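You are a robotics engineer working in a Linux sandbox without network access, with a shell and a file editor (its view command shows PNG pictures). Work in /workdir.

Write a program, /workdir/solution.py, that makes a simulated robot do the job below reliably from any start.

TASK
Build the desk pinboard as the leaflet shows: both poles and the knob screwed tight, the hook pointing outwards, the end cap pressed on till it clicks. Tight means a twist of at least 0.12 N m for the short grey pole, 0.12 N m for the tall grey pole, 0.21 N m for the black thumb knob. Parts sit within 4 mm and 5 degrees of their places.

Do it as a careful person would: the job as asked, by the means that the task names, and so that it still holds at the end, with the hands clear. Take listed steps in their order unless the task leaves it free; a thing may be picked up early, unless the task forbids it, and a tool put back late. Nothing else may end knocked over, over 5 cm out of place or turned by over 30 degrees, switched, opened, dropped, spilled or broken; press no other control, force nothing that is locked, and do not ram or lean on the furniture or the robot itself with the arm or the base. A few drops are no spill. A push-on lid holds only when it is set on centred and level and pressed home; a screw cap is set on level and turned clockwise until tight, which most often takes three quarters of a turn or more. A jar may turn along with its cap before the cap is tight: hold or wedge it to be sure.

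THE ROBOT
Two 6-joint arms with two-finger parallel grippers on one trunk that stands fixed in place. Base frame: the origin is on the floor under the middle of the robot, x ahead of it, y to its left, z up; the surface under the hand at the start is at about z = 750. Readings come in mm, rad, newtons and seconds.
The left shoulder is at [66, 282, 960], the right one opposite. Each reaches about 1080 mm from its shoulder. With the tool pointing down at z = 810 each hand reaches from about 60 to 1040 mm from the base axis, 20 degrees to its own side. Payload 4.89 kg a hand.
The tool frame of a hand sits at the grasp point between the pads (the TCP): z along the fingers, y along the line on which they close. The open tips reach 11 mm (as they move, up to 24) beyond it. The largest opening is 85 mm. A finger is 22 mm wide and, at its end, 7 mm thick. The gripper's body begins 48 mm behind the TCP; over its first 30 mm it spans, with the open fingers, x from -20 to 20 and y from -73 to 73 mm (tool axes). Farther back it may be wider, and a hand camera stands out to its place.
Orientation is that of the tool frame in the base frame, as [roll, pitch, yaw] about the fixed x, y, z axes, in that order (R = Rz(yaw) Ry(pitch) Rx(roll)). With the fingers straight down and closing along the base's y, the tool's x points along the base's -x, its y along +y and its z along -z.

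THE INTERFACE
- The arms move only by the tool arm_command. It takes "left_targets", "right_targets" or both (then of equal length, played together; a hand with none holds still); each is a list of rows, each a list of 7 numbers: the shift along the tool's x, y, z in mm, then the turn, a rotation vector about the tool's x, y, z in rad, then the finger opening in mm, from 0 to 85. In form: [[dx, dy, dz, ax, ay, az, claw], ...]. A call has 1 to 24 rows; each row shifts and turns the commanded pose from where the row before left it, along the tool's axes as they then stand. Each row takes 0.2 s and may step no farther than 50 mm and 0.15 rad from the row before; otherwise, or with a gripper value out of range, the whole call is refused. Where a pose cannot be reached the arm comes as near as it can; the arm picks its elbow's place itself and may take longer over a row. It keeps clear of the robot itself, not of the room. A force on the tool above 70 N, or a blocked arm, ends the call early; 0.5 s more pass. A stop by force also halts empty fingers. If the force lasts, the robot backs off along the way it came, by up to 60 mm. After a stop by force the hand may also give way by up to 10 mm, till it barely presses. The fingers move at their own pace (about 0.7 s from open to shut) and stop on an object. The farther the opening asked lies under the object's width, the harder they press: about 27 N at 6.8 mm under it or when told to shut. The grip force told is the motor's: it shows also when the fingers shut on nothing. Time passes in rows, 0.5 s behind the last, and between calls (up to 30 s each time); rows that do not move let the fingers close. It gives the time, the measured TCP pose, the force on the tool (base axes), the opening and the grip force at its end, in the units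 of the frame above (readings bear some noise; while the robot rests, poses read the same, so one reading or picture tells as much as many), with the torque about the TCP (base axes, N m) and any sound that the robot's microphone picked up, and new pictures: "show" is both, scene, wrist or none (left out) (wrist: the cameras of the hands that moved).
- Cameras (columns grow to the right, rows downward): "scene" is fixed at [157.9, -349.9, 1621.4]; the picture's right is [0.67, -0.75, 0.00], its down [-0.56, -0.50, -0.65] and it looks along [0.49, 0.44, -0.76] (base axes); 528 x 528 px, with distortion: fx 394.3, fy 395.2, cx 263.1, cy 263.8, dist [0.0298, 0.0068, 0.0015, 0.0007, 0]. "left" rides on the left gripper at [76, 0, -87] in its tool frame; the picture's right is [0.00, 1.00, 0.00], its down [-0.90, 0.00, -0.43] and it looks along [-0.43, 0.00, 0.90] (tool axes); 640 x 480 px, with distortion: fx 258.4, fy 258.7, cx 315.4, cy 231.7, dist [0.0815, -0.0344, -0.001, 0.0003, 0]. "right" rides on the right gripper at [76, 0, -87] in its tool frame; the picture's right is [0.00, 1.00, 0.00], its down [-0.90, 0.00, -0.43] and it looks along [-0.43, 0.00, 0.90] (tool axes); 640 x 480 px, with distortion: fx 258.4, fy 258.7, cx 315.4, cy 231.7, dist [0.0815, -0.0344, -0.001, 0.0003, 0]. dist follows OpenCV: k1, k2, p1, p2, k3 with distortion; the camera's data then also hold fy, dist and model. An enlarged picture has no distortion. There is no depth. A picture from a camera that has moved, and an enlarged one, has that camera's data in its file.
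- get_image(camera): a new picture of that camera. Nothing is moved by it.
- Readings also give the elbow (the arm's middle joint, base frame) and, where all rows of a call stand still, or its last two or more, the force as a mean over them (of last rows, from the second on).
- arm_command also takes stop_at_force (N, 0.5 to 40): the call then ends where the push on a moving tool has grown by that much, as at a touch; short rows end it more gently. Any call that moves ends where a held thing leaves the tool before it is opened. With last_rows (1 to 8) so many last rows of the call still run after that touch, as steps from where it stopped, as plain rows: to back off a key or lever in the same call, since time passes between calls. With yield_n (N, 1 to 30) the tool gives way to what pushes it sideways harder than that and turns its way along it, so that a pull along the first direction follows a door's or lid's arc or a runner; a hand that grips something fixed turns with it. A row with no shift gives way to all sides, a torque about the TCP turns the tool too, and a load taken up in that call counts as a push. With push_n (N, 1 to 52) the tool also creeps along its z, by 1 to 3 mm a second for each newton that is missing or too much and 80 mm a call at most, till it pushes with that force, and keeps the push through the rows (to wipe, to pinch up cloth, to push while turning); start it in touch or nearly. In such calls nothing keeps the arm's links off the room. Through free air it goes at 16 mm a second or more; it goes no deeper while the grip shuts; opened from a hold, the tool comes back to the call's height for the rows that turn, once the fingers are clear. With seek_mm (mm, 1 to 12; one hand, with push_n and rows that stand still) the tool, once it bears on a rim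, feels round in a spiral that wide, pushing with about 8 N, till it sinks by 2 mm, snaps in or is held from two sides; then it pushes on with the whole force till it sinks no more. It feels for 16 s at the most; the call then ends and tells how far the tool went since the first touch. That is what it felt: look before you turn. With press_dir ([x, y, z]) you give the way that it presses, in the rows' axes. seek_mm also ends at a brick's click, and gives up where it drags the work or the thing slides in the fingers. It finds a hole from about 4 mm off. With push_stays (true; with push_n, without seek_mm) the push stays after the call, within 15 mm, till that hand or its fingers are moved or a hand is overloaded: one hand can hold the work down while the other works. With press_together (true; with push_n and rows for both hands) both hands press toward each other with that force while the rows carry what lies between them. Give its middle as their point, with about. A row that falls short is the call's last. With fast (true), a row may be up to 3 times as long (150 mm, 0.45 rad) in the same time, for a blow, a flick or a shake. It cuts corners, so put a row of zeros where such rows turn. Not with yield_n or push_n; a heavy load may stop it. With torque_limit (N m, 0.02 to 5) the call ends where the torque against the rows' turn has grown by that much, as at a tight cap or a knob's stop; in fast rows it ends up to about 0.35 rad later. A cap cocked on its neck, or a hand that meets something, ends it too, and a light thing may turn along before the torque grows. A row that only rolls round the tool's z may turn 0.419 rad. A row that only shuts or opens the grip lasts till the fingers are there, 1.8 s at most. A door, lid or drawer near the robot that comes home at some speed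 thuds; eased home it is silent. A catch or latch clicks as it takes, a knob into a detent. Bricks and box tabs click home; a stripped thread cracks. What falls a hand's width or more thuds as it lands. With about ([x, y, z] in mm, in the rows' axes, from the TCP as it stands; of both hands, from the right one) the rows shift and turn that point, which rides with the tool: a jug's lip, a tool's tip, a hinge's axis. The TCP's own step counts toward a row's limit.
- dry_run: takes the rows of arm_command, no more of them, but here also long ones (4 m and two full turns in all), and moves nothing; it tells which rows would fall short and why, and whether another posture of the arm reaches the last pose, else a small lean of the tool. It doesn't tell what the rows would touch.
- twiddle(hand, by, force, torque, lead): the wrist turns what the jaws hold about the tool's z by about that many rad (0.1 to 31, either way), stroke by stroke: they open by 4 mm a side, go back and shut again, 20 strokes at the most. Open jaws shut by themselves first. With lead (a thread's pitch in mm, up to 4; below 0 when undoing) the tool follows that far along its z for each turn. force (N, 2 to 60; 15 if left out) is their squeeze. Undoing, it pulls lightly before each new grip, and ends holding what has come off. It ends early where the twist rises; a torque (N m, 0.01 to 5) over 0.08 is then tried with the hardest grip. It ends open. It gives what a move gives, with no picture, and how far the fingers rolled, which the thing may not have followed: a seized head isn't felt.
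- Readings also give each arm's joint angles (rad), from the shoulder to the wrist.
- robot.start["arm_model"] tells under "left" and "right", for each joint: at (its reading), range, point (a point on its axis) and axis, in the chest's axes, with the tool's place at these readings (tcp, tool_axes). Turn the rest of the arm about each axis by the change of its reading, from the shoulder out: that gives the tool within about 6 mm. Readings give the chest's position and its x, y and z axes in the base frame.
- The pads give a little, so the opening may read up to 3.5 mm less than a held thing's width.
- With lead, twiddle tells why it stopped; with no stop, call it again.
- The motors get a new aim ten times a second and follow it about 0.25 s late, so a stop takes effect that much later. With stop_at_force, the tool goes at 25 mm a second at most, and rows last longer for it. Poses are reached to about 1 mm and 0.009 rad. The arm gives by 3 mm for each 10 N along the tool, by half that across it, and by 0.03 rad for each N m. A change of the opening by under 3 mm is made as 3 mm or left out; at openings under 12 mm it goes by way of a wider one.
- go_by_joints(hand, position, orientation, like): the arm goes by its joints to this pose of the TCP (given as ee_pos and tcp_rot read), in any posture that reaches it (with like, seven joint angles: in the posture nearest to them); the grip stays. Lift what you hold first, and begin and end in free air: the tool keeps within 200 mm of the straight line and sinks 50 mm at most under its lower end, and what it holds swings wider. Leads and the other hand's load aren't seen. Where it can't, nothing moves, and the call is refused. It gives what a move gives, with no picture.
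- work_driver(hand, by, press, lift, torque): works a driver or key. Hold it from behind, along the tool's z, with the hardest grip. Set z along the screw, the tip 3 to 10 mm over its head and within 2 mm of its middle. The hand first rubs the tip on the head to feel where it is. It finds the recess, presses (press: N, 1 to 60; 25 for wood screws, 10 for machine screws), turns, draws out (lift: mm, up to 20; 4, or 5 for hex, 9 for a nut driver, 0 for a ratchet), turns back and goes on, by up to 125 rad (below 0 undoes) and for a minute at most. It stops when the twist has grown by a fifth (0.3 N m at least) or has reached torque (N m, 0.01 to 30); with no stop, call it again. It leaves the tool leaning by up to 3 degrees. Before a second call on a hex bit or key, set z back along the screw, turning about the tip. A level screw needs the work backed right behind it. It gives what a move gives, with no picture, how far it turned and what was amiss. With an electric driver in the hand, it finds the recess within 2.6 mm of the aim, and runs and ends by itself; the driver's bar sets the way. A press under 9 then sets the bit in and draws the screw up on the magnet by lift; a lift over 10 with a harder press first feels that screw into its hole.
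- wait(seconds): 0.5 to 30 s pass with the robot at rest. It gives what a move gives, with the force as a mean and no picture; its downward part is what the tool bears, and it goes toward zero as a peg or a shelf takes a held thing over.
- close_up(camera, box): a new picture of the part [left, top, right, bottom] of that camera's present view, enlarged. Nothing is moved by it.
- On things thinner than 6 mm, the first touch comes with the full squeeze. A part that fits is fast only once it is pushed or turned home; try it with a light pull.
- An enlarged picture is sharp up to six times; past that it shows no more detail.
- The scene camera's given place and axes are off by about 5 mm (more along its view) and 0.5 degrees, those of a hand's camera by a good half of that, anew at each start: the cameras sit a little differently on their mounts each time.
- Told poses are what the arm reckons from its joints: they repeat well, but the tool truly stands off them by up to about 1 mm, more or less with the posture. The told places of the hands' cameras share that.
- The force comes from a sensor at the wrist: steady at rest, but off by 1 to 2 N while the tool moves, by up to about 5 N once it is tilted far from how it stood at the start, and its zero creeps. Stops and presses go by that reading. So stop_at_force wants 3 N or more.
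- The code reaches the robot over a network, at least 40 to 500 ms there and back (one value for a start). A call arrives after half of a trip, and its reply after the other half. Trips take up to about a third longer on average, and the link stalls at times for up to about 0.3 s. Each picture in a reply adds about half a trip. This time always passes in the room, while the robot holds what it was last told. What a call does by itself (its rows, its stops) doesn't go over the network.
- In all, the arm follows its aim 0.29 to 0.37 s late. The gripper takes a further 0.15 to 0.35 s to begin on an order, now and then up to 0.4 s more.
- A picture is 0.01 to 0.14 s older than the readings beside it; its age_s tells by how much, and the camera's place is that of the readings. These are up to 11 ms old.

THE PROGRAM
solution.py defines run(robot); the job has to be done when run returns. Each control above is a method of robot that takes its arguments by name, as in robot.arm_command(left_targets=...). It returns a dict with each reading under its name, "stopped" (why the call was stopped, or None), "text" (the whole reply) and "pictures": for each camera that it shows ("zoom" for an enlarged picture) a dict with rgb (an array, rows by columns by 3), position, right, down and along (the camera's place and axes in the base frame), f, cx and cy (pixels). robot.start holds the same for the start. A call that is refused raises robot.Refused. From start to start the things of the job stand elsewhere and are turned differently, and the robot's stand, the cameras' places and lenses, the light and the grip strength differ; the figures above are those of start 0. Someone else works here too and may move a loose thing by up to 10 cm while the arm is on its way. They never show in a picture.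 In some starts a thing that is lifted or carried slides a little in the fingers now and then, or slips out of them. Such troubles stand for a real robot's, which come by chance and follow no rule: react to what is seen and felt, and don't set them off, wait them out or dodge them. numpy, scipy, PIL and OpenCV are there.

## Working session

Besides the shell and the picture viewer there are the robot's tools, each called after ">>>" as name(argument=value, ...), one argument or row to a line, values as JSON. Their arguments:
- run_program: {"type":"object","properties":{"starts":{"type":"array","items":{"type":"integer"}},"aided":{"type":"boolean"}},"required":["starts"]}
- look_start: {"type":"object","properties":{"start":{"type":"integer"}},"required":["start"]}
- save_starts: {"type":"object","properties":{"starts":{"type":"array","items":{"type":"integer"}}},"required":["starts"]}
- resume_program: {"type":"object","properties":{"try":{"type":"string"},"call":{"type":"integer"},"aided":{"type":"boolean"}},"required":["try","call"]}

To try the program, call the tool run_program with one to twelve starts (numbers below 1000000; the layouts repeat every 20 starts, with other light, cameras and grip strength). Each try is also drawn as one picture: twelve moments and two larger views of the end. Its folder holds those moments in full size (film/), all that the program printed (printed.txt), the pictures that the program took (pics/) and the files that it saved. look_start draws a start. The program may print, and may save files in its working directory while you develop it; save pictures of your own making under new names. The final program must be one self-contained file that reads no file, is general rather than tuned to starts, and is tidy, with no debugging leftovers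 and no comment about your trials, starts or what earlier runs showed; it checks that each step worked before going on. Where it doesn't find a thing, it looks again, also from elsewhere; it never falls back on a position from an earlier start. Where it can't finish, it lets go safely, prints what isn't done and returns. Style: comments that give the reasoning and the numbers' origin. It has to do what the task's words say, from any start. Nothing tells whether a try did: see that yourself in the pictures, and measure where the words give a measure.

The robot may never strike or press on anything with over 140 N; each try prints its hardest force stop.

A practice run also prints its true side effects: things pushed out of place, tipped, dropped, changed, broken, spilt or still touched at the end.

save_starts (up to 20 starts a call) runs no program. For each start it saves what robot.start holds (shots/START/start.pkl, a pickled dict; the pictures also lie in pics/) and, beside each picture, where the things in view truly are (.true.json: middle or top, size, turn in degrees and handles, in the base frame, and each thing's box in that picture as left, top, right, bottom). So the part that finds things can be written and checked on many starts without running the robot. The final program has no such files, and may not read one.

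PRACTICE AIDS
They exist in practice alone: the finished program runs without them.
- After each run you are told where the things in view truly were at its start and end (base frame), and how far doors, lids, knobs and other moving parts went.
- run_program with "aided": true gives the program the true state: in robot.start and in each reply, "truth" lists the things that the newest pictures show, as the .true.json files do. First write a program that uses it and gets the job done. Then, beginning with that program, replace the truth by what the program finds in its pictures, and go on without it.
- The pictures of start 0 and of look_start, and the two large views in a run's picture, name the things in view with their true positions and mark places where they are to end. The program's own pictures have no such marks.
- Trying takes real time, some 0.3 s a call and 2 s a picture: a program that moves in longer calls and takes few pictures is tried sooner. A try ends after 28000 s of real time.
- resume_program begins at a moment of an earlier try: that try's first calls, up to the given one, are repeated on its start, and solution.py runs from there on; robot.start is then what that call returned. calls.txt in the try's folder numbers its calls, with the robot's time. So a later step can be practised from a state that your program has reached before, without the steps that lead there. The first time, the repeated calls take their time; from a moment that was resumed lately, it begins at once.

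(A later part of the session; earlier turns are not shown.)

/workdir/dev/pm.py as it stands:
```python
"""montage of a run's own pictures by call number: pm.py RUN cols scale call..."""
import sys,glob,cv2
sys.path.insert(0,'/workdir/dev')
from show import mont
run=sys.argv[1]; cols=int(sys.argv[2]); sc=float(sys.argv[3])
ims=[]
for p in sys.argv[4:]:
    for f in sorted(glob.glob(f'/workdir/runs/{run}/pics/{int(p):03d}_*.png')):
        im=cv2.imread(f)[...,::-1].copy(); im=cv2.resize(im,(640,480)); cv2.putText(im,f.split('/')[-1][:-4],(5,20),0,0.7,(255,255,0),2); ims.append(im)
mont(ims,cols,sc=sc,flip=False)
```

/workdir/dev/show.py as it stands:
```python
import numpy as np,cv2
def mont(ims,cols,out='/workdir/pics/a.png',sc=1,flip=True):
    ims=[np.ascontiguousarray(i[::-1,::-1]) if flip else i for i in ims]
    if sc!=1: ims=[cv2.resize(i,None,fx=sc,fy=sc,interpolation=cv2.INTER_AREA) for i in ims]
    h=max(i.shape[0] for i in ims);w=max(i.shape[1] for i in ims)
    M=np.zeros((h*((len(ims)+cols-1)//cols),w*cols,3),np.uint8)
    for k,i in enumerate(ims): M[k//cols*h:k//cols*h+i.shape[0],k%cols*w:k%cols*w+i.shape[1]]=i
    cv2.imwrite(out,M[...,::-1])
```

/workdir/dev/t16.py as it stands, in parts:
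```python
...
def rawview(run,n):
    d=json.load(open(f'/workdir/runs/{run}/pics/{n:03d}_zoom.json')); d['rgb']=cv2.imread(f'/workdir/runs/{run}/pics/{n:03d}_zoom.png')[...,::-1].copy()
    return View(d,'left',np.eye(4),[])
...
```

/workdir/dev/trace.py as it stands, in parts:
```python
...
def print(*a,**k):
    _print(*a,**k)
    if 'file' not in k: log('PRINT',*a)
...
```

View /workdir/pics/panel_faces.png

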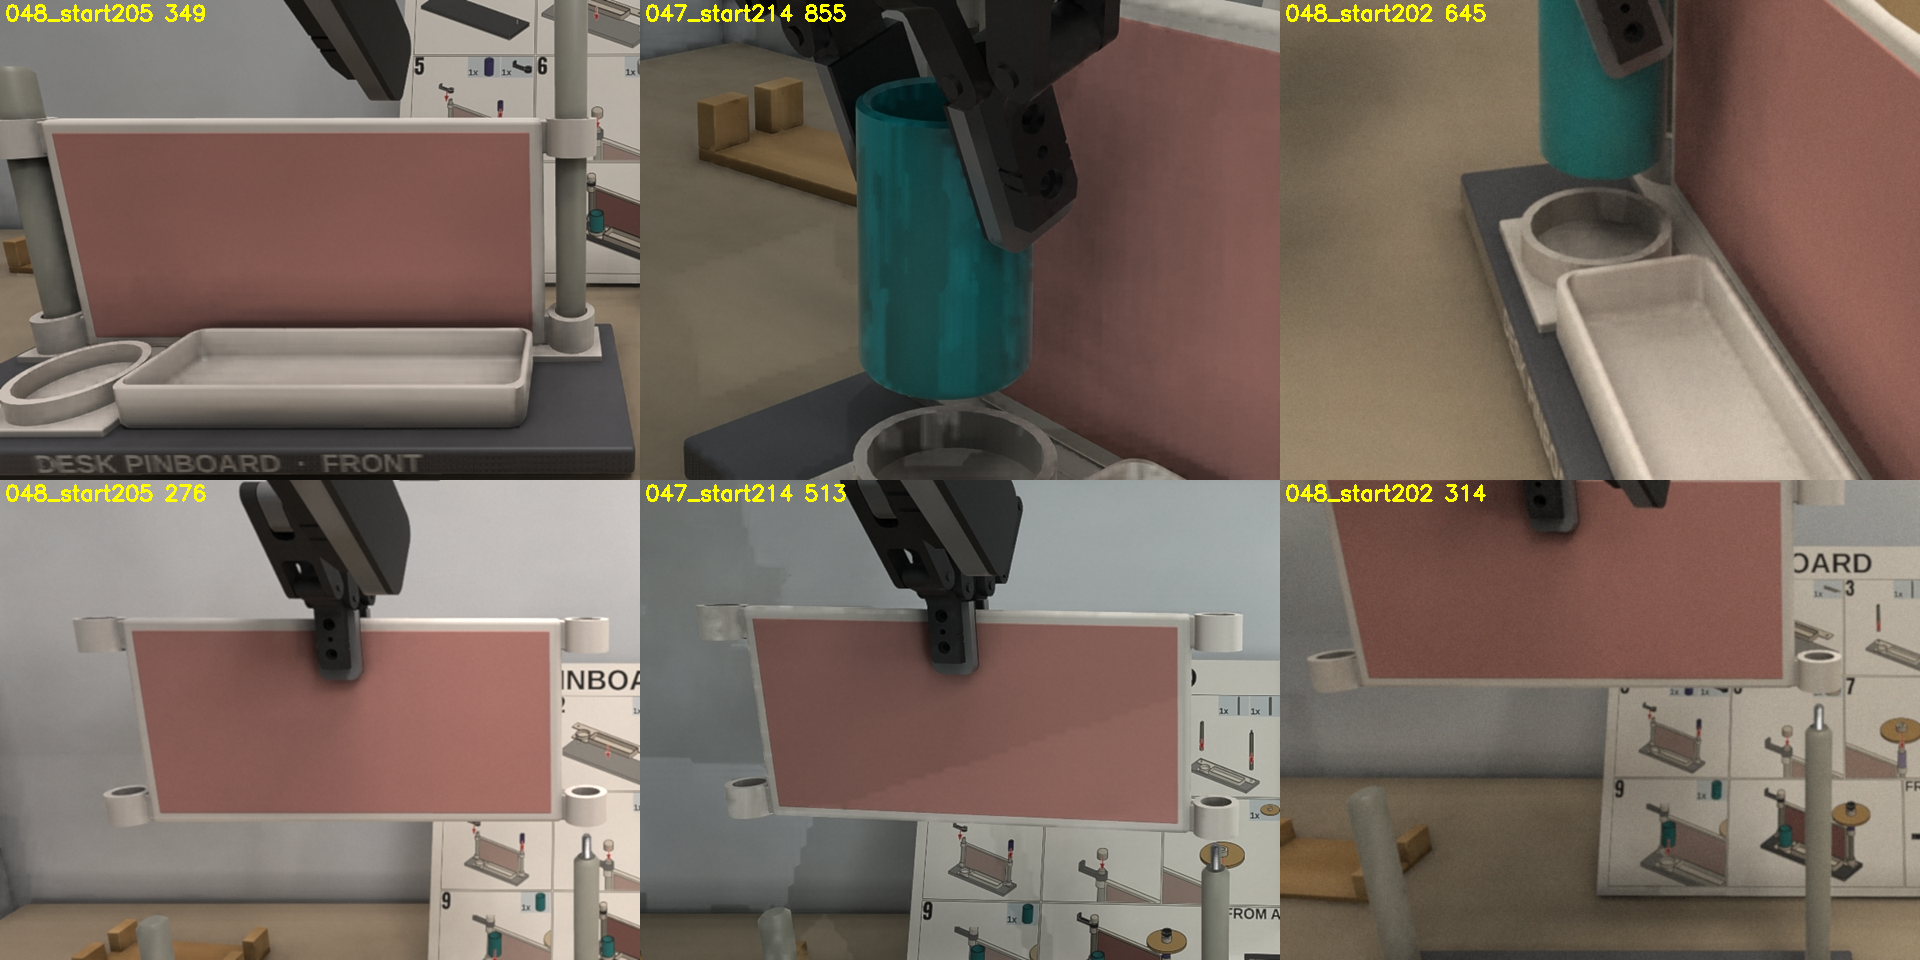

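```bash
cd /workdir && cat > dev/ends.txt <<'EOF'
208 645 57 102|647 57 774 103|622 51 828 102|657 -103 898 102|594 184 910|594 184 944|681 -25 799|651 -80 840|593 183 869|651 -80 914|593 184 966
209 658 45 -88|656 46 774 -89|682 45 828 91|676 204 898 -87|685 -90 910|686 -90 944|639 134 799|678 181 840|685 -89 869|678 181 914|685 -89 966
214 650 14 -95|648 14 774 -95|673 12 828 -95|687 170 898 -96|663 -122 910|662 -122 944|641 103 799|684 146 840|662 -123 869|684 146 914|662 -123 966
215 722 104 -82|718 103 774 -82|744 107 828 98|722 264 898 -82|764 -27 910|764 -26 944|692 189 799|726 241 840|763 -27 869|726 241 914|763 -27 966
217 685 8 -91|682 7 774 -91|708 7 828 89|711 166 898 -90|705 -128 910|705 -128 944|669 95 799|710 142 840|705 -128 869|710 142 914|705 -128 966
219 601 146 -89|598 146 774 -89|625 146 828 91|620 305 898 -88|628 11 910|628 11 944|581 234 799|621 282 840|628 12 869|621 282 914|628 12 966
200 667 -25 -89|665 -25 774 -88|690 -24 828 91|687 134 898 -89|693 -159 910|694 -159 944|647 62 799|687 111 840|693 -159 869|687 111 914|693 -159 966
201 550 163 -92|548 163 774 -91|573 162 828 88|578 321 898 -90|570 28 910|570 28 944|534 251 799|577 298 840|569 28 869|577 298 914|569 28 966
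202 571 43 -90|568 43 774 -90|594 44 828 90|594 202 898 -90|595 -91 910|595 -92 944|553 131 799|593 179 840|594 -92 869|593 179 914|594 -92 966
203 690 -26 -80|688 -26 774 -80|713 -22 828 100|683 134 898 -78|737 -155 910|738 -155 944|659 58 799|689 111 840|737 -155 869|689 111 914|737 -155 966
204 767 142 -87|763 141 774 -87|790 143 828 93|781 301 898 -87|797 8 910|798 8 944|744 228 799|782 278 840|797 8 869|782 278 914|797 8 966
205 649 74 -90|646 74 774 -90|671 75 828 90|671 233 898 -91|673 -60 910|673 -60 944|632 162 799|671 210 840|673 -60 869|671 210 914|673 -60 966
EOF
cat > dev/ends.py <<'EOF'
import numpy as np,math
# nominal middles in the board's frame (origin between the studs), from the kit's dimensions
N=dict(ledge=(0,-26.15,774),panel=(0,0,828),hook=(-135-23.1,0,898.5),spacer=(135,0,910.6),shelf=(135,0,944.5),cup=(-88,-41,799),short=(-135,0,840.5),tall=(135,0,868.8),cap=(-135,0,913.8),knob=(135,0,966.2))
for line in open('/workdir/dev/ends.txt'):
    f=[list(map(float,p.split())) for p in line.split('|')]
    s,bx,by,yaw=f[0]; a=math.radians(yaw); R=np.array([[math.cos(a),-math.sin(a)],[math.sin(a),math.cos(a)]])
    o=np.array([bx,by])+R@[0,23.3]
    errs={n:float(np.linalg.norm(np.r_[(np.array(p[:2])-o)@R,p[2]]-N[n])) for n,p in zip(N,f[1:])}
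    w=max(errs,key=errs.get)
    print(int(s),'worst',w,round(errs[w],1),'mm | ledge',f[1][3]-yaw,'panel',(f[2][3]-yaw+90)%180-90,'hook',f[3][3]-yaw,'deg')
EOF
python dev/ends.py; grep -c twiddle runs/048_start205/calls.txt; grep twiddle runs/048_start205/calls.txt; grep -i -h "twiddle\|rose to\|too hard" runs/042_start130/log.txt | cut -c1-260 | head -20
```

```text
208 worst hook 2.0 mm | ledge 1.0 panel 0.0 hook 0.0 deg
209 worst cup 2.4 mm | ledge -1.0 panel -1.0 hook 1.0 deg
214 worst spacer 1.7 mm | ledge 0.0 panel 0.0 hook -1.0 deg
215 worst ledge 1.3 mm | ledge 0.0 panel 0.0 hook 0.0 deg
217 worst cup 1.3 mm | ledge 0.0 panel 0.0 hook 1.0 deg
219 worst hook 1.7 mm | ledge 0.0 panel 0.0 hook 1.0 deg
200 worst shelf 1.5 mm | ledge 1.0 panel 0.0 hook 0.0 deg
201 worst spacer 1.7 mm | ledge 1.0 panel 0.0 hook 2.0 deg
202 worst short 1.7 mm | ledge 0.0 panel 0.0 hook 0.0 deg
203 worst hook 2.6 mm | ledge 0.0 panel 0.0 hook 2.0 deg
204 worst ledge 1.4 mm | ledge 0.0 panel 0.0 hook 0.0 deg
205 worst short 1.7 mm | ledge 0.0 panel 0.0 hook -1.0 deg
10
140 363.2 s twiddle
141 408.8 s twiddle
142 421.5 s twiddle
188 576.2 s twiddle
189 630.6 s twiddle
190 643.2 s twiddle
549 1521.3 s twiddle
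550 1589.0 s twiddle
551 1626.9 s twiddle
552 1640.3 s twiddle
    [twiddle] t443 p[646.  -62.5 910.6] F[-0.2  0.2 -0.6] T[-0.07 -0.04  0.  ] w24.7   ['fingers rolled: 18.326', 'strokes: 7']
    [twiddle] t489 p[646.7 -62.5 910.1] F[ 0.7 -0.5 -0.5] T[ 0.02  0.07 -0.02] w24.7  STOP the twist at the wrist rose to the torque asked for ['fingers rolled: 6.737', 'strokes: 5']
    [twiddle] t501 p[646.5 -62.5 910.2] F[-0.1 -0.4 -0.6] T[ 0.02 -0.03 -0.02] w24.7  STOP the twist at the wrist rose to the torque asked for ['fingers rolled: 0.0', 'strokes: 2']
    [twiddle] t826 p[622.4 206.5 951.4] F[ 0.  -0.2 -0.9] T[-0.01 -0.01  0.  ] w25.1   ['fingers rolled: 18.326', 'strokes: 7']
    [twiddle] t880 p[622.2 206.2 951. ] F[-0.4 -0.2 -1. ] T[-0.03 -0.06  0.  ] w25.1  STOP the twist at the wrist rose to the torque asked for ['fingers rolled: 7.086', 'strokes: 6']
    [twiddle] t893 p[622.2 206.2 950.9] F[ 0.   0.1 -1. ] T[-0.07 -0.01 -0.01] w25.1  STOP the twist at the wrist rose to the torque asked for ['fingers rolled: 0.0', 'strokes: 2']
    [twiddle] t1803 p[621.5 205.8 985.3] F[-0.2 -0.5 -0.9] T[ 0.02 -0.01 -0.01] w47.1   ['fingers rolled: 18.326', 'strokes: 7']
    [twiddle] t1870 p[622.4 206.4 983.4] F[ 0.1 -0.1 -0.6] T[-0.04  0.03 -0.01] w47.1   ['fingers rolled: 15.708', 'strokes: 6']
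    [twiddle] t1907 p[622.3 206.2 982.5] F[ 0.7 -0.1 -1.3] T[-0.03  0.13 -0.02] w47.1  STOP the twist at the wrist rose to the torque asked for ['fingers rolled: 3.944', 'strokes: 4']
    [twiddle] t1920 p[622.1 205.8 983. ] F[-0.3  0.1 -0.1] T[-0.06 -0.03  0.  ] w47.1  STOP the twist at the wrist rose to the torque asked for ['fingers rolled: 0.0', 'strokes: 2']
```

>>> run_program(
  starts=[206,207,210,211,212,213],
)

```text
start 206: the program ran to its end; ended at 2260 s after 811 calls; force stops 0; side effects: none; picture: runs/049_start206/film.png
truly, at the start (base frame, mm): pinboard base middle [712.0, 50.0, 765.0], turned -90.0 degrees; pen ledge middle [578.0, 48.0, 760.0], turned 96.0 degrees; pink felt panel middle [853.0, 367.0, 816.0], turned -72.0 degrees; headset hook middle [723.0, 323.0, 761.0], turned -151.0 degrees; purple spacer middle [803.0, 0.0, 772.0], turned -36.0 degrees; small maple shelf middle [690.0, 435.0, 761.0], turned -1.0 degrees; teal pen cup middle [621.0, 295.0, 781.0], turned 83.0 degrees; short grey pole middle [781.0, -305.0, 828.0], turned -92.0 degrees; tall grey pole middle [778.0, -369.0, 857.0], turned -92.0 degrees; cream end cap middle [713.0, -159.0, 760.0], turned 71.0 degrees; black thumb knob middle [714.0, -212.0, 760.0], turned -16.0 degrees; panel rest middle [853.0, 367.0, 764.0], turned -72.0 degrees; pinboard leaflet middle [909.0, -60.0, 895.0], turned -90.0 degrees; pole block middle [779.0, -337.0, 768.0], turned -92.0 degrees; board wiper middle [610.0, -485.0, 760.0], turned 4.0 degrees
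truly, at the end (base frame, mm): pinboard base middle [712.0, 50.0, 765.0], turned -90.0 degrees; pen ledge middle [709.0, 50.0, 774.0], turned -90.0 degrees; pink felt panel middle [735.0, 50.0, 828.0], turned -90.0 degrees; headset hook middle [735.0, 208.0, 898.0], turned -89.0 degrees; purple spacer middle [735.0, -84.0, 910.0], turned -127.0 degrees; small maple shelf middle [736.0, -85.0, 944.0], turned -79.0 degrees; teal pen cup middle [695.0, 138.0, 799.0], turned 81.0 degrees; short grey pole middle [735.0, 185.0, 840.0], turned -18.0 degrees; tall grey pole middle [735.0, -85.0, 869.0], turned -84.0 degrees; cream end cap middle [735.0, 185.0, 914.0], turned -63.0 degrees; black thumb knob middle [735.0, -85.0, 966.0], turned -67.0 degrees
truly, parts that move: brown kit box lid flap turns from 90 (shut) to 0 (open) degrees: 0 at the start, 0 to 0 on the way, 0 at the end
Setback: the ledge is not seen where it should be
Setback: the ledge is not seen where it should be
Setback: the ledge is not seen where it should be
Setback: the ledge is not seen where it should be
The pinboard is built.

start 207: the program ran to its end; ended at 1938 s after 643 calls; force stops 0; side effects: none; picture: runs/049_start207/film.png
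truly, at the start (base frame, mm): pinboard base middle [761.0, 55.0, 765.0], turned -86.0 degrees; pen ledge middle [624.0, 85.0, 760.0], turned -91.0 degrees; pink felt panel middle [922.0, 345.0, 816.0], turned -93.0 degrees; headset hook middle [754.0, 451.0, 761.0], turned 95.0 degrees; purple spacer middle [703.0, -386.0, 772.0], turned 61.0 degrees; small maple shelf middle [604.0, 352.0, 761.0], turned 29.0 degrees; teal pen cup middle [664.0, 513.0, 781.0], turned -123.0 degrees; short grey pole middle [671.0, -177.0, 828.0], turned -95.0 degrees; tall grey pole middle [665.0, -240.0, 857.0], turned -95.0 degrees; cream end cap middle [592.0, -174.0, 760.0], turned -146.0 degrees; black thumb knob middle [586.0, -230.0, 760.0], turned 89.0 degrees; pole block middle [668.0, -209.0, 768.0], turned -95.0 degrees; board wiper middle [660.0, -485.0, 760.0], turned 4.0 degrees; yellow card pack middle [800.0, -485.0, 760.0], turned -6.0 degrees; brown kit box lid flap middle [740.0, -582.0, 751.0], turned to 0.0 degrees (shut 90.0, open 0.0); pinboard leaflet middle [930.0, -54.0, 895.0], turned -94.0 degrees
truly, at the end (base frame, mm): pinboard base middle [761.0, 55.0, 765.0], turned -87.0 degrees; pen ledge middle [757.0, 54.0, 774.0], turned -87.0 degrees; pink felt panel middle [784.0, 56.0, 828.0], turned 93.0 degrees; headset hook middle [775.0, 214.0, 898.0], turned -86.0 degrees; purple spacer middle [793.0, -78.0, 910.0], turned 66.0 degrees; small maple shelf middle [792.0, -78.0, 944.0], turned -4.0 degrees; teal pen cup middle [736.0, 142.0, 799.0], turned 165.0 degrees; short grey pole middle [776.0, 191.0, 840.0], turned -61.0 degrees; tall grey pole middle [792.0, -78.0, 869.0], turned -98.0 degrees; cream end cap middle [776.0, 191.0, 914.0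], turned -109.0 degrees; black thumb knob middle [792.0, -78.0, 966.0], turned 75.0 degrees
truly, parts that move: brown kit box lid flap turns from 90 (shut) to 0 (open) degrees: 0 at the start, 0 to 0 on the way, 0 at the end; brown kit box lid turns from 90 (shut) to 0 (open) degrees: 0 at the start, 0 to 0 on the way, 0 at the end
The pinboard is built.

start 210: the program ran to its end; ended at 2508 s after 813 calls; force stops 0; side effects: none; picture: runs/049_start210/film.png
truly, at the start (base frame, mm): pinboard base middle [657.0, 74.0, 765.0], turned 95.0 degrees; pen ledge middle [528.0, -14.0, 760.0], turned 90.0 degrees; pink felt panel middle [773.0, 333.0, 816.0], turned -99.0 degrees; headset hook middle [680.0, 354.0, 761.0], turned -100.0 degrees; purple spacer middle [636.0, -420.0, 772.0], turned 179.0 degrees; small maple shelf middle [540.0, 367.0, 761.0], turned -164.0 degrees; teal pen cup middle [536.0, 523.0, 781.0], turned -11.0 degrees; short grey pole middle [702.0, -279.0, 828.0], turned -100.0 degrees; tall grey pole middle [692.0, -342.0, 857.0], turned -100.0 degrees; cream end cap middle [630.0, -201.0, 760.0], turned 61.0 degrees; black thumb knob middle [737.0, -188.0, 760.0], turned 82.0 degrees; panel rest middle [773.0, 333.0, 764.0], turned -99.0 degrees; pole block middle [697.0, -311.0, 768.0], turned -100.0 degrees; pinboard leaflet middle [845.0, -50.0, 895.0], turned -89.0 degrees; board wiper middle [560.0, -485.0, 760.0], turned 4.0 degrees; yellow card pack middle [700.0, -485.0, 760.0], turned -6.0 degrees
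truly, at the end (base frame, mm): pinboard base middle [657.0, 74.0, 765.0], turned 95.0 degrees; pen ledge middle [661.0, 75.0, 774.0], turned 95.0 degrees; pink felt panel middle [634.0, 72.0, 828.0], turned 95.0 degrees; headset hook middle [648.0, -86.0, 898.0], turned 95.0 degrees; purple spacer middle [623.0, 206.0, 910.0], turned -44.0 degrees; small maple shelf middle [623.0, 206.0, 944.0], turned 173.0 degrees; teal pen cup middle [684.0, -11.0, 799.0], turned 72.0 degrees; short grey pole middle [646.0, -63.0, 840.0], turned -120.0 degrees; tall grey pole middle [622.0, 206.0, 869.0], turned -66.0 degrees; cream end cap middle [646.0, -63.0, 914.0], turned 88.0 degrees; black thumb knob middle [622.0, 206.0, 966.0], turned 68.0 degrees
truly, parts that move: brown kit box lid flap turns from 90 (shut) to 0 (open) degrees: 0 at the start, 0 to 0 on the way, 0 at the end; brown kit box lid turns from 90 (shut) to 0 (open) degrees: 0 at the start, 0 to 0 on the way, 0 at the end
Setback: the spacer has slipped out of its grip
Setback: the fingers did not close on the spacer
The pinboard is built.

start 211: the program ran to its end; ended at 3025 s after 1143 calls; force stops 0; side effects: pb knob on the floor; picture: runs/049_start211/film.png
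truly, at the start (base frame, mm): pinboard base middle [682.0, -31.0, 765.0], turned 85.0 degrees; pen ledge middle [539.0, 31.0, 760.0], turned -91.0 degrees; pink felt panel middle [663.0, 297.0, 816.0], turned -76.0 degrees; headset hook middle [868.0, 200.0, 761.0], turned 93.0 degrees; purple spacer middle [488.0, -275.0, 772.0], turned -99.0 degrees; small maple shelf middle [522.0, 415.0, 761.0], turned -24.0 degrees; teal pen cup middle [774.0, 501.0, 781.0], turned 26.0 degrees; short grey pole middle [688.0, -263.0, 828.0], turned -80.0 degrees; tall grey pole middle [699.0, -326.0, 857.0], turned -80.0 degrees; cream end cap middle [575.0, -327.0, 760.0], turned -76.0 degrees; black thumb knob middle [557.0, -175.0, 760.0], turned -45.0 degrees; pole block middle [694.0, -294.0, 768.0], turned -80.0 degrees; panel rest middle [663.0, 297.0, 764.0], turned -76.0 degrees; board wiper middle [560.0, -485.0, 760.0], turned 4.0 degrees; yellow card pack middle [700.0, -485.0, 760.0], turned -6.0 degrees; pinboard leaflet middle [835.0, -135.0, 895.0], turned -88.0 degrees
truly, at the end (base frame, mm): pinboard base middle [682.0, -31.0, 765.0], turned 85.0 degrees; pen ledge middle [684.0, -32.0, 774.0], turned 85.0 degrees; pink felt panel middle [659.0, -30.0, 828.0], turned -95.0 degrees; headset hook middle [641.0, -186.0, 898.0], turned 79.0 degrees; purple spacer middle [671.0, 105.0, 910.0], turned -123.0 degrees; small maple shelf middle [671.0, 105.0, 944.0], turned -65.0 degrees; teal pen cup middle [772.0, 322.0, 781.0], turned 40.0 degrees; short grey pole middle [646.0, -164.0, 840.0], turned -38.0 degrees; tall grey pole middle [671.0, 105.0, 869.0], turned -61.0 degrees; cream end cap middle [646.0, -164.0, 914.0], turned -64.0 degrees; black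 thumb knob middle [410.0, 172.0, 15.0], turned -166.0 degrees
truly, parts that move: brown kit box lid flap turns from 90 (shut) to 0 (open) degrees: 0 at the start, 0 to 0 on the way, 0 at the end; brown kit box lid turns from 90 (shut) to 0 (open) degrees: 0 at the start, 0 to 0 on the way, 0 at the end
Setback: the knob has slipped out of its grip
Setback: not found: knob
Setback: not found: knob
Setback: the fingers did not close on the knob
Setback: the fingers did not close on the knob
Setback: the fingers did not close on the knob
Giving up, as the fingers did not close on the knob. Not done: knob, cup.

start 212: the program ran to its end; ended at 1847 s after 691 calls; force stops 0; side effects: none; picture: runs/049_start212/film.png
truly, at the start (base frame, mm): pinboard base middle [716.0, 30.0, 765.0], turned -93.0 degrees; pen ledge middle [586.0, 33.0, 760.0], turned -90.0 degrees; pink felt panel middle [806.0, 375.0, 816.0], turned -90.0 degrees; headset hook middle [887.0, 147.0, 761.0], turned 124.0 degrees; purple spacer middle [809.0, 14.0, 772.0], turned 76.0 degrees; small maple shelf middle [604.0, 295.0, 761.0], turned -112.0 degrees; teal pen cup middle [722.0, 292.0, 781.0], turned 81.0 degrees; short grey pole middle [689.0, -296.0, 828.0], turned -92.0 degrees; tall grey pole middle [687.0, -360.0, 857.0], turned -92.0 degrees; cream end cap middle [542.0, -158.0, 760.0], turned -4.0 degrees; black thumb knob middle [559.0, -316.0, 760.0], turned 68.0 degrees; pole block middle [688.0, -328.0, 768.0], turned -92.0 degrees; board wiper middle [610.0, -485.0, 760.0], turned 4.0 degrees; panel rest middle [806.0, 375.0, 764.0], turned -90.0 degrees; pinboard leaflet middle [908.0, -135.0, 895.0], turned -90.0 degrees; yellow card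 pack middle [750.0, -485.0, 760.0], turned -6.0 degrees
truly, at the end (base frame, mm): pinboard base middle [716.0, 30.0, 765.0], turned -93.0 degrees; pen ledge middle [713.0, 30.0, 774.0], turned -93.0 degrees; pink felt panel middle [739.0, 28.0, 828.0], turned 87.0 degrees; headset hook middle [745.0, 187.0, 898.0], turned -92.0 degrees; purple spacer middle [732.0, -106.0, 910.0], turned 43.0 degrees; small maple shelf middle [732.0, -107.0, 944.0], turned -144.0 degrees; teal pen cup middle [703.0, 118.0, 799.0], turned 95.0 degrees; short grey pole middle [745.0, 163.0, 840.0], turned -20.0 degrees; tall grey pole middle [732.0, -106.0, 869.0], turned -79.0 degrees; cream end cap middle [745.0, 163.0, 914.0], turned 24.0 degrees; black thumb knob middle [732.0, -106.0, 966.0], turned 62.0 degrees
truly, parts that move: brown kit box lid flap turns from 90 (shut) to 0 (open) degrees: 0 at the start, 0 to 0 on the way, 0 at the end; brown kit box left lid wing turns from 90 (shut) to 0 (open) degrees: 0 at the start, 0 to 0 on the way, 0 at the end
Setback: the spacer is no longer where it was
The pinboard is built.

start 213: the program ran to its end; ended at 1841 s after 712 calls; force stops 0; side effects: none; picture: runs/049_start213/film.png
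truly, at the start (base frame, mm): pinboard base middle [699.0, 68.0, 765.0], turned -89.0 degrees; pen ledge middle [576.0, 46.0, 760.0], turned -89.0 degrees; pink felt panel middle [860.0, 411.0, 816.0], turned -94.0 degrees; headset hook middle [723.0, 588.0, 761.0], turned -176.0 degrees; purple spacer middle [666.0, -357.0, 772.0], turned -180.0 degrees; small maple shelf middle [698.0, 368.0, 761.0], turned 77.0 degrees; teal pen cup middle [783.0, 503.0, 781.0], turned -134.0 degrees; short grey pole middle [618.0, -188.0, 828.0], turned -61.0 degrees; tall grey pole middle [649.0, -244.0, 857.0], turned -61.0 degrees; cream end cap middle [591.0, -333.0, 760.0], turned 90.0 degrees; black thumb knob middle [764.0, -156.0, 760.0], turned 0.0 degrees; pole block middle [633.0, -216.0, 768.0], turned -61.0 degrees; board wiper middle [610.0, -435.0, 760.0], turned 4.0 degrees; yellow card pack middle [750.0, -435.0, 760.0], turned -6.0 degrees; pinboard leaflet middle [887.0, 34.0, 895.0], turned -88.0 degrees; brown kit box lid flap middle [690.0, -532.0, 751.0], turned to 0.0 degrees (shut 90.0, open 0.0)
truly, at the end (base frame, mm): pinboard base middle [699.0, 68.0, 765.0], turned -89.0 degrees; pen ledge middle [696.0, 68.0, 774.0], turned -89.0 degrees; pink felt panel middle [723.0, 69.0, 828.0], turned 91.0 degrees; headset hook middle [719.0, 227.0, 898.0], turned -88.0 degrees; purple spacer middle [725.0, -66.0, 910.0], turned -154.0 degrees; small maple shelf middle [724.0, -66.0, 944.0], turned 39.0 degrees; teal pen cup middle [680.0, 155.0, 799.0], turned 132.0 degrees; short grey pole middle [720.0, 203.0, 840.0], turned -32.0 degrees; tall grey pole middle [725.0, -67.0, 869.0], turned -58.0 degrees; cream end cap middle [720.0, 203.0, 914.0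], turned 125.0 degrees; black thumb knob middle [725.0, -67.0, 966.0], turned -101.0 degrees
truly, parts that move: brown kit box lid flap turns from 90 (shut) to 0 (open) degrees: 0 at the start, 0 to 0 on the way, 0 at the end; brown kit box lid turns from 90 (shut) to 0 (open) degrees: 0 at the start, 0 to 0 on the way, 0 at the end; brown kit box left lid wing turns from 90 (shut) to 0 (open) degrees: 0 at the start, 0 to 0 on the way, 0 at the end
Setback: the end cap is not seen where it should be
Setback: the cup is no longer where it was
The pinboard is built.
```

```bash
cd /workdir
awk '{printf "%s:%s:%s  ", $1,$2,substr($4,1,5); if (NR%10==0) print ""}' runs/049_start206/calls.txt | sed -n 6,30p; ls runs/049_start206/pics/*.png | sed 's/.*\///;s/_zoom.png//' | tr '\n' ' ' | cut -c1-700
```

```text
51:96.3:arm_c  52:96.5:close  53:98.2:arm_c  54:98.4:close  55:101.1:arm_c  56:101.3:close  57:104.8:arm_c  58:136.8:arm_c  59:141.6:arm_c  60:141.7:close  
61:143.1:arm_c  62:145.9:arm_c  63:147.9:arm_c  64:149.8:arm_c  65:153.1:arm_c  66:158.7:arm_c  67:160.4:arm_c  68:162.4:arm_c  69:164.2:arm_c  70:165.9:arm_c  
71:167.7:arm_c  72:171.2:arm_c  73:173.2:arm_c  74:177.2:arm_c  75:177.4:close  76:181.5:arm_c  77:181.7:close  78:189.8:arm_c  79:191.5:arm_c  80:195.2:arm_c  
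81:195.4:close  82:198.9:arm_c  83:201.6:arm_c  84:204.2:arm_c  85:204.3:close  86:208.7:arm_c  87:214.4:arm_c  88:215.4:arm_c  89:219.6:arm_c  90:219.7:close  
91:220.0:close  92:220.2:close  93:221.2:close  94:225.3:arm_c  95:225.5:close  96:225.7:close  97:226.0:close  98:227.0:close  99:249.7:wait  100:250.8:wait  
101:257.0:arm_c  102:258.2:arm_c  103:261.7:arm_c  104:265.2:arm_c  105:265.4:close  106:267.2:arm_c  107:267.3:close  108:269.8:arm_c  109:269.9:close  110:271.9:arm_c  
111:272.0:close  112:274.6:arm_c  113:274.7:close  114:278.3:arm_c  115:294.2:arm_c  116:295.4:arm_c  117:299.6:arm_c  118:299.7:close  119:300.0:close  120:300.2:close  
121:301.2:close  122:305.3:arm_c  123:305.5:close  124:305.7:close  125:306.0:close  126:306.9:close  127:328.9:wait  128:330.1:wait  129:333.6:arm_c  130:339.3:arm_c  
131:340.3:arm_c  132:345.9:arm_c  133:347.9:arm_c  134:349.6:arm_c  135:351.2:arm_c  136:352.8:arm_c  137:354.3:arm_c  138:358.0:arm_c  139:359.8:arm_c  140:363.6:arm_c  
141:363.8:close  142:365.8:arm_c  143:365.9:close  144:368.3:arm_c  145:368.5:close  146:370.3:arm_c  147:370.5:close  148:374.1:arm_c  149:377.6:arm_c  150:377.7:close  
151:379.5:arm_c  152:379.7:close  153:382.1:arm_c  154:382.2:close  155:384.2:arm_c  156:384.4:close  157:387.1:arm_c  158:387.2:close  159:390.8:arm_c  160:409.4:arm_c  
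161:413.1:arm_c  162:413.3:close  163:416.8:arm_c  164:419.6:arm_c  165:421.3:arm_c  166:421.4:close  167:425.7:arm_c  168:431.5:arm_c  169:432.4:arm_c  170:436.6:arm_c  
171:436.8:close  172:437.0:close  173:437.2:close  174:438.4:close  175:442.5:arm_c  176:442.7:close  177:442.9:close  178:443.1:close  179:444.2:close  180:467.4:wait  
181:468.6:wait  182:474.9:arm_c  183:476.0:arm_c  184:479.6:arm_c  185:483.0:arm_c  186:483.2:close  187:484.9:arm_c  188:485.1:close  189:487.5:arm_c  190:487.6:close  
191:489.4:arm_c  192:489.6:close  193:492.2:arm_c  194:492.3:close  195:495.9:arm_c  196:511.6:arm_c  197:512.8:arm_c  198:516.9:arm_c  199:517.1:close  200:517.3:close  
201:517.5:close  202:518.6:close  203:522.8:arm_c  204:523.0:close  205:523.2:close  206:523.4:close  207:524.4:close  208:546.7:wait  209:547.9:wait  210:551.4:arm_c  
211:557.2:arm_c  212:558.2:arm_c  213:564.0:arm_c  214:566.1:arm_c  215:567.9:arm_c  216:569.4:arm_c  217:571.0:arm_c  218:572.5:arm_c  219:576.2:arm_c  220:578.2:arm_c  
221:582.1:arm_c  222:582.2:close  223:584.2:arm_c  224:584.3:close  225:586.7:arm_c  226:586.9:close  227:588.7:arm_c  228:588.8:close  229:592.4:arm_c  230:595.9:arm_c  
231:596.0:close  232:597.8:arm_c  233:598.0:close  234:600.4:arm_c  235:600.5:close  236:602.3:arm_c  237:602.5:close  238:605.1:arm_c  239:605.2:close  240:608.8:arm_c  
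241:629.7:arm_c  242:633.4:arm_c  243:633.5:close  244:637.0:arm_c  245:639.7:arm_c  246:642.3:arm_c  247:642.5:close  248:646.6:arm_c  249:652.3:arm_c  250:653.3:arm_c  
251:657.4:arm_c  252:657.6:close  253:657.8:close  254:658.0:close  255:659.0:close  256:663.2:arm_c  257:663.3:close  258:663.5:close  259:663.8:close  260:664.8:close  
261:687.7:arm_c  262:687.8:close  263:688.1:close  264:688.3:close  265:689.3:close  266:693.4:arm_c  267:693.6:close  268:693.8:close  269:694.1:close  270:695.1:close  
271:717.5:arm_c  272:717.6:close  273:717.9:close  274:718.1:close  275:719.1:close  276:723.3:arm_c  277:723.4:close  278:723.6:close  279:723.9:close  280:724.9:close  
281:733.1:arm_c  282:733.3:close  283:733.5:close  284:733.8:close  285:734.7:close  286:738.9:arm_c  287:739.0:close  288:739.2:close  289:739.5:close  290:740.5:close  
291:748.4:arm_c  292:749.5:wait  293:754.9:arm_c  294:755.8:arm_c  295:757.0:wait  296:757.9:arm_c  297:759.1:wait  298:760.0:arm_c  299:761.2:wait  300:763.4:arm_c  
000_left.png 000_right.png 000_scene.png 006 007 012 015 017 019 024 026 030 032 036 039 043 045 049 052 054 056 060 063 065 067 070 075 094 096 101 106 112 113 114 115 117 118 120 121 130 132 134 136 138 144 145 146 147 149 150 151 152 169 171 174 176 179 181 183 185 187 193 197 203 204 205 206 208 209 210 211 219 221 223 225 228 233 234 235 236 239 240 241 242 259 261 263 265 268 270 272 274 276 281 286 291 292 293 294 296 297 298 299 302 303 304 305 307 308 309 310 312 313 314 315 317 318 319 321 323 324 325 326 328 329 330 331 351 352 353 354 356 357 358 359 364 371 372 373 376 377 378 401 418 419 420 422 423 424 425 429 437 438 439 441 442 443 470 471 472 475 476 477 478 483 490 491 492
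```

View /workdir/runs/049_start211/film.png

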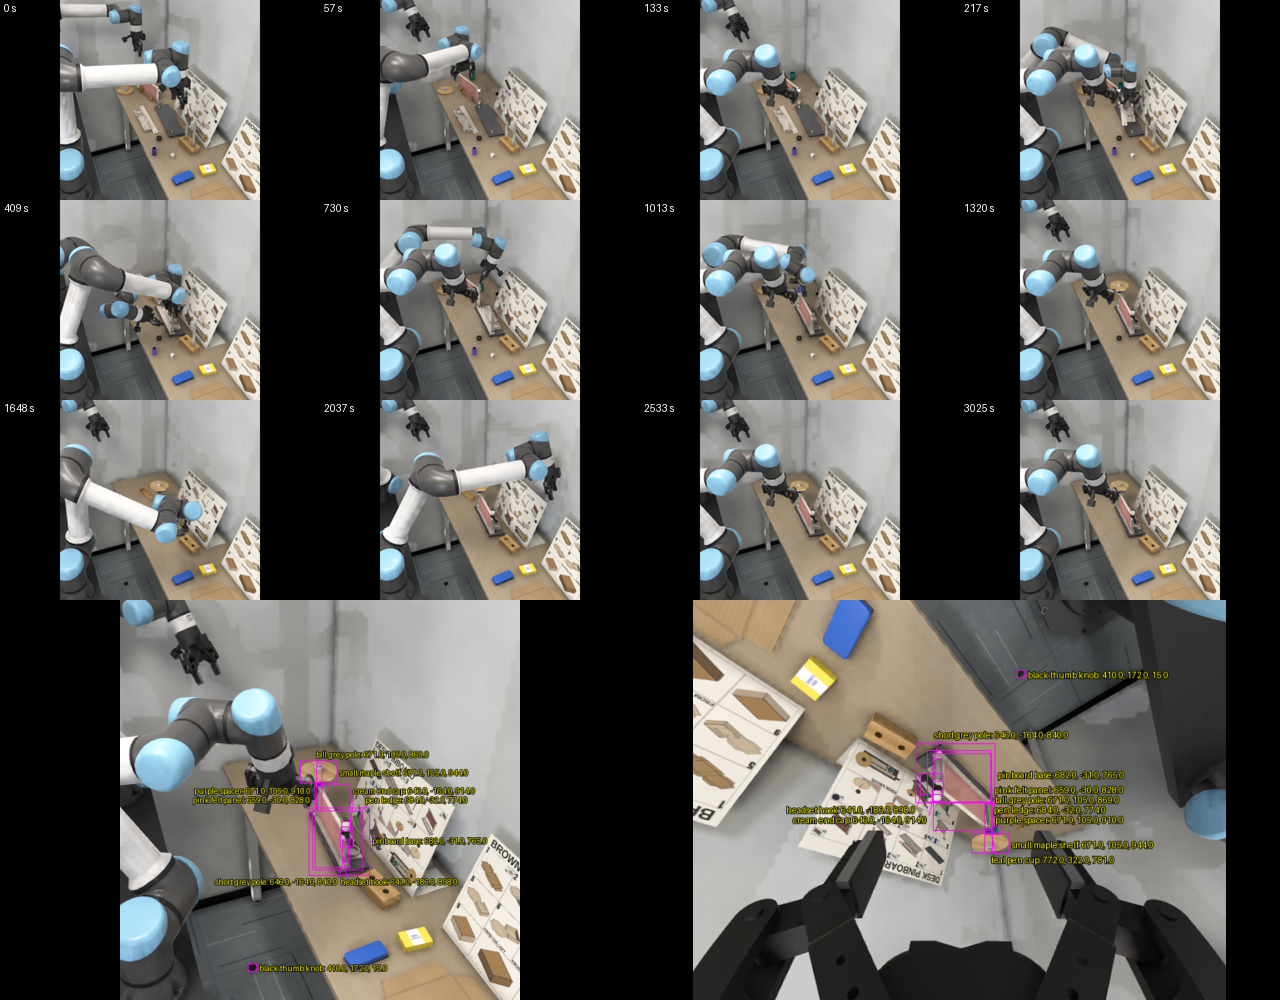

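```bash
cd /workdir && python dev/pm.py 049_start206 4 0.75 112 113 114 115 117 118 120 121 291 292 293 294 296 297 298 299; awk '{printf "%s:%s:%s  ", $1,$2,substr($4,1,5); if (NR%10==0) print ""}' runs/049_start211/calls.txt | sed -n 48,62p
```

```text
471:1223.0:close  472:1224.1:close  473:1227.8:arm_c  474:1232.6:arm_c  475:1236.5:arm_c  476:1236.6:close  477:1238.0:arm_c  478:1240.9:arm_c  479:1242.8:arm_c  480:1244.7:arm_c  
481:1251.7:arm_c  482:1252.7:arm_c  483:1256.9:arm_c  484:1257.1:close  485:1257.3:close  486:1258.6:close  487:1262.8:arm_c  488:1262.9:close  489:1263.1:close  490:1264.7:close  
491:1268.4:arm_c  492:1269.5:wait  493:1272.7:arm_c  494:1273.6:arm_c  495:1274.7:wait  496:1275.7:arm_c  497:1276.8:wait  498:1277.7:arm_c  499:1278.8:wait  500:1281.6:arm_c  
501:1283.3:arm_c  502:1285.1:arm_c  503:1286.8:arm_c  504:1288.6:arm_c  505:1292.3:arm_c  506:1294.3:arm_c  507:1298.0:arm_c  508:1302.0:arm_c  509:1302.2:close  510:1302.4:close  
511:1303.5:close  512:1308.4:arm_c  513:1308.5:close  514:1308.7:close  515:1310.3:close  516:1316.1:arm_c  517:1320.3:arm_c  518:1323.8:arm_c  519:1323.9:close  520:1325.2:arm_c  
521:1328.1:arm_c  522:1329.8:arm_c  523:1331.8:arm_c  524:1334.9:arm_c  525:1336.0:wait  526:1337.2:wait  527:1340.4:arm_c  528:1342.7:arm_c  529:1346.2:arm_c  530:1346.3:close  
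531:1348.5:arm_c  532:1348.6:close  533:1351.0:arm_c  534:1351.2:close  535:1353.1:arm_c  536:1353.2:close  537:1356.8:arm_c  538:1359.8:arm_c  539:1360.0:close  540:1362.0:arm_c  
541:1362.2:close  542:1364.7:arm_c  543:1364.8:close  544:1367.0:arm_c  545:1367.1:close  546:1369.8:arm_c  547:1369.9:close  548:1373.0:arm_c  549:1386.7:arm_c  550:1386.8:close  
551:1392.6:arm_c  552:1392.7:close  553:1399.5:arm_c  554:1399.7:close  555:1402.0:arm_c  556:1402.1:close  557:1407.6:arm_c  558:1407.7:close  559:1409.6:arm_c  560:1409.7:close  
561:1417.1:arm_c  562:1423.6:arm_c  563:1423.7:close  564:1429.6:arm_c  565:1432.7:arm_c  566:1432.9:close  567:1441.6:arm_c  568:1446.8:arm_c  569:1446.9:close  570:1449.2:arm_c  
571:1449.4:close  572:1455.7:arm_c  573:1459.2:arm_c  574:1459.3:close  575:1463.4:arm_c  576:1463.5:close  577:1470.7:arm_c  578:1474.1:arm_c  579:1474.2:close  580:1476.3:arm_c  
581:1476.5:close  582:1478.8:arm_c  583:1479.0:close  584:1481.1:arm_c  585:1481.3:close  586:1485.2:arm_c  587:1487.4:arm_c  588:1487.5:close  589:1489.8:arm_c  590:1489.9:close  
591:1492.6:arm_c  592:1492.8:close  593:1494.9:arm_c  594:1495.0:close  595:1497.7:arm_c  596:1497.8:close  597:1501.1:arm_c  598:1522.8:arm_c  599:1523.0:close  600:1528.1:arm_c  
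601:1528.2:close  602:1534.6:arm_c  603:1534.7:close  604:1538.6:arm_c  605:1538.8:close  606:1545.8:arm_c  607:1552.6:arm_c  608:1552.7:close  609:1558.6:arm_c  610:1561.7:arm_c  
611:1561.9:close  612:1570.8:arm_c  613:1575.2:arm_c  614:1575.3:close  615:1577.8:arm_c  616:1578.0:close  617:1585.6:arm_c  618:1589.1:arm_c  619:1589.2:close  620:1593.3:arm_c  
```

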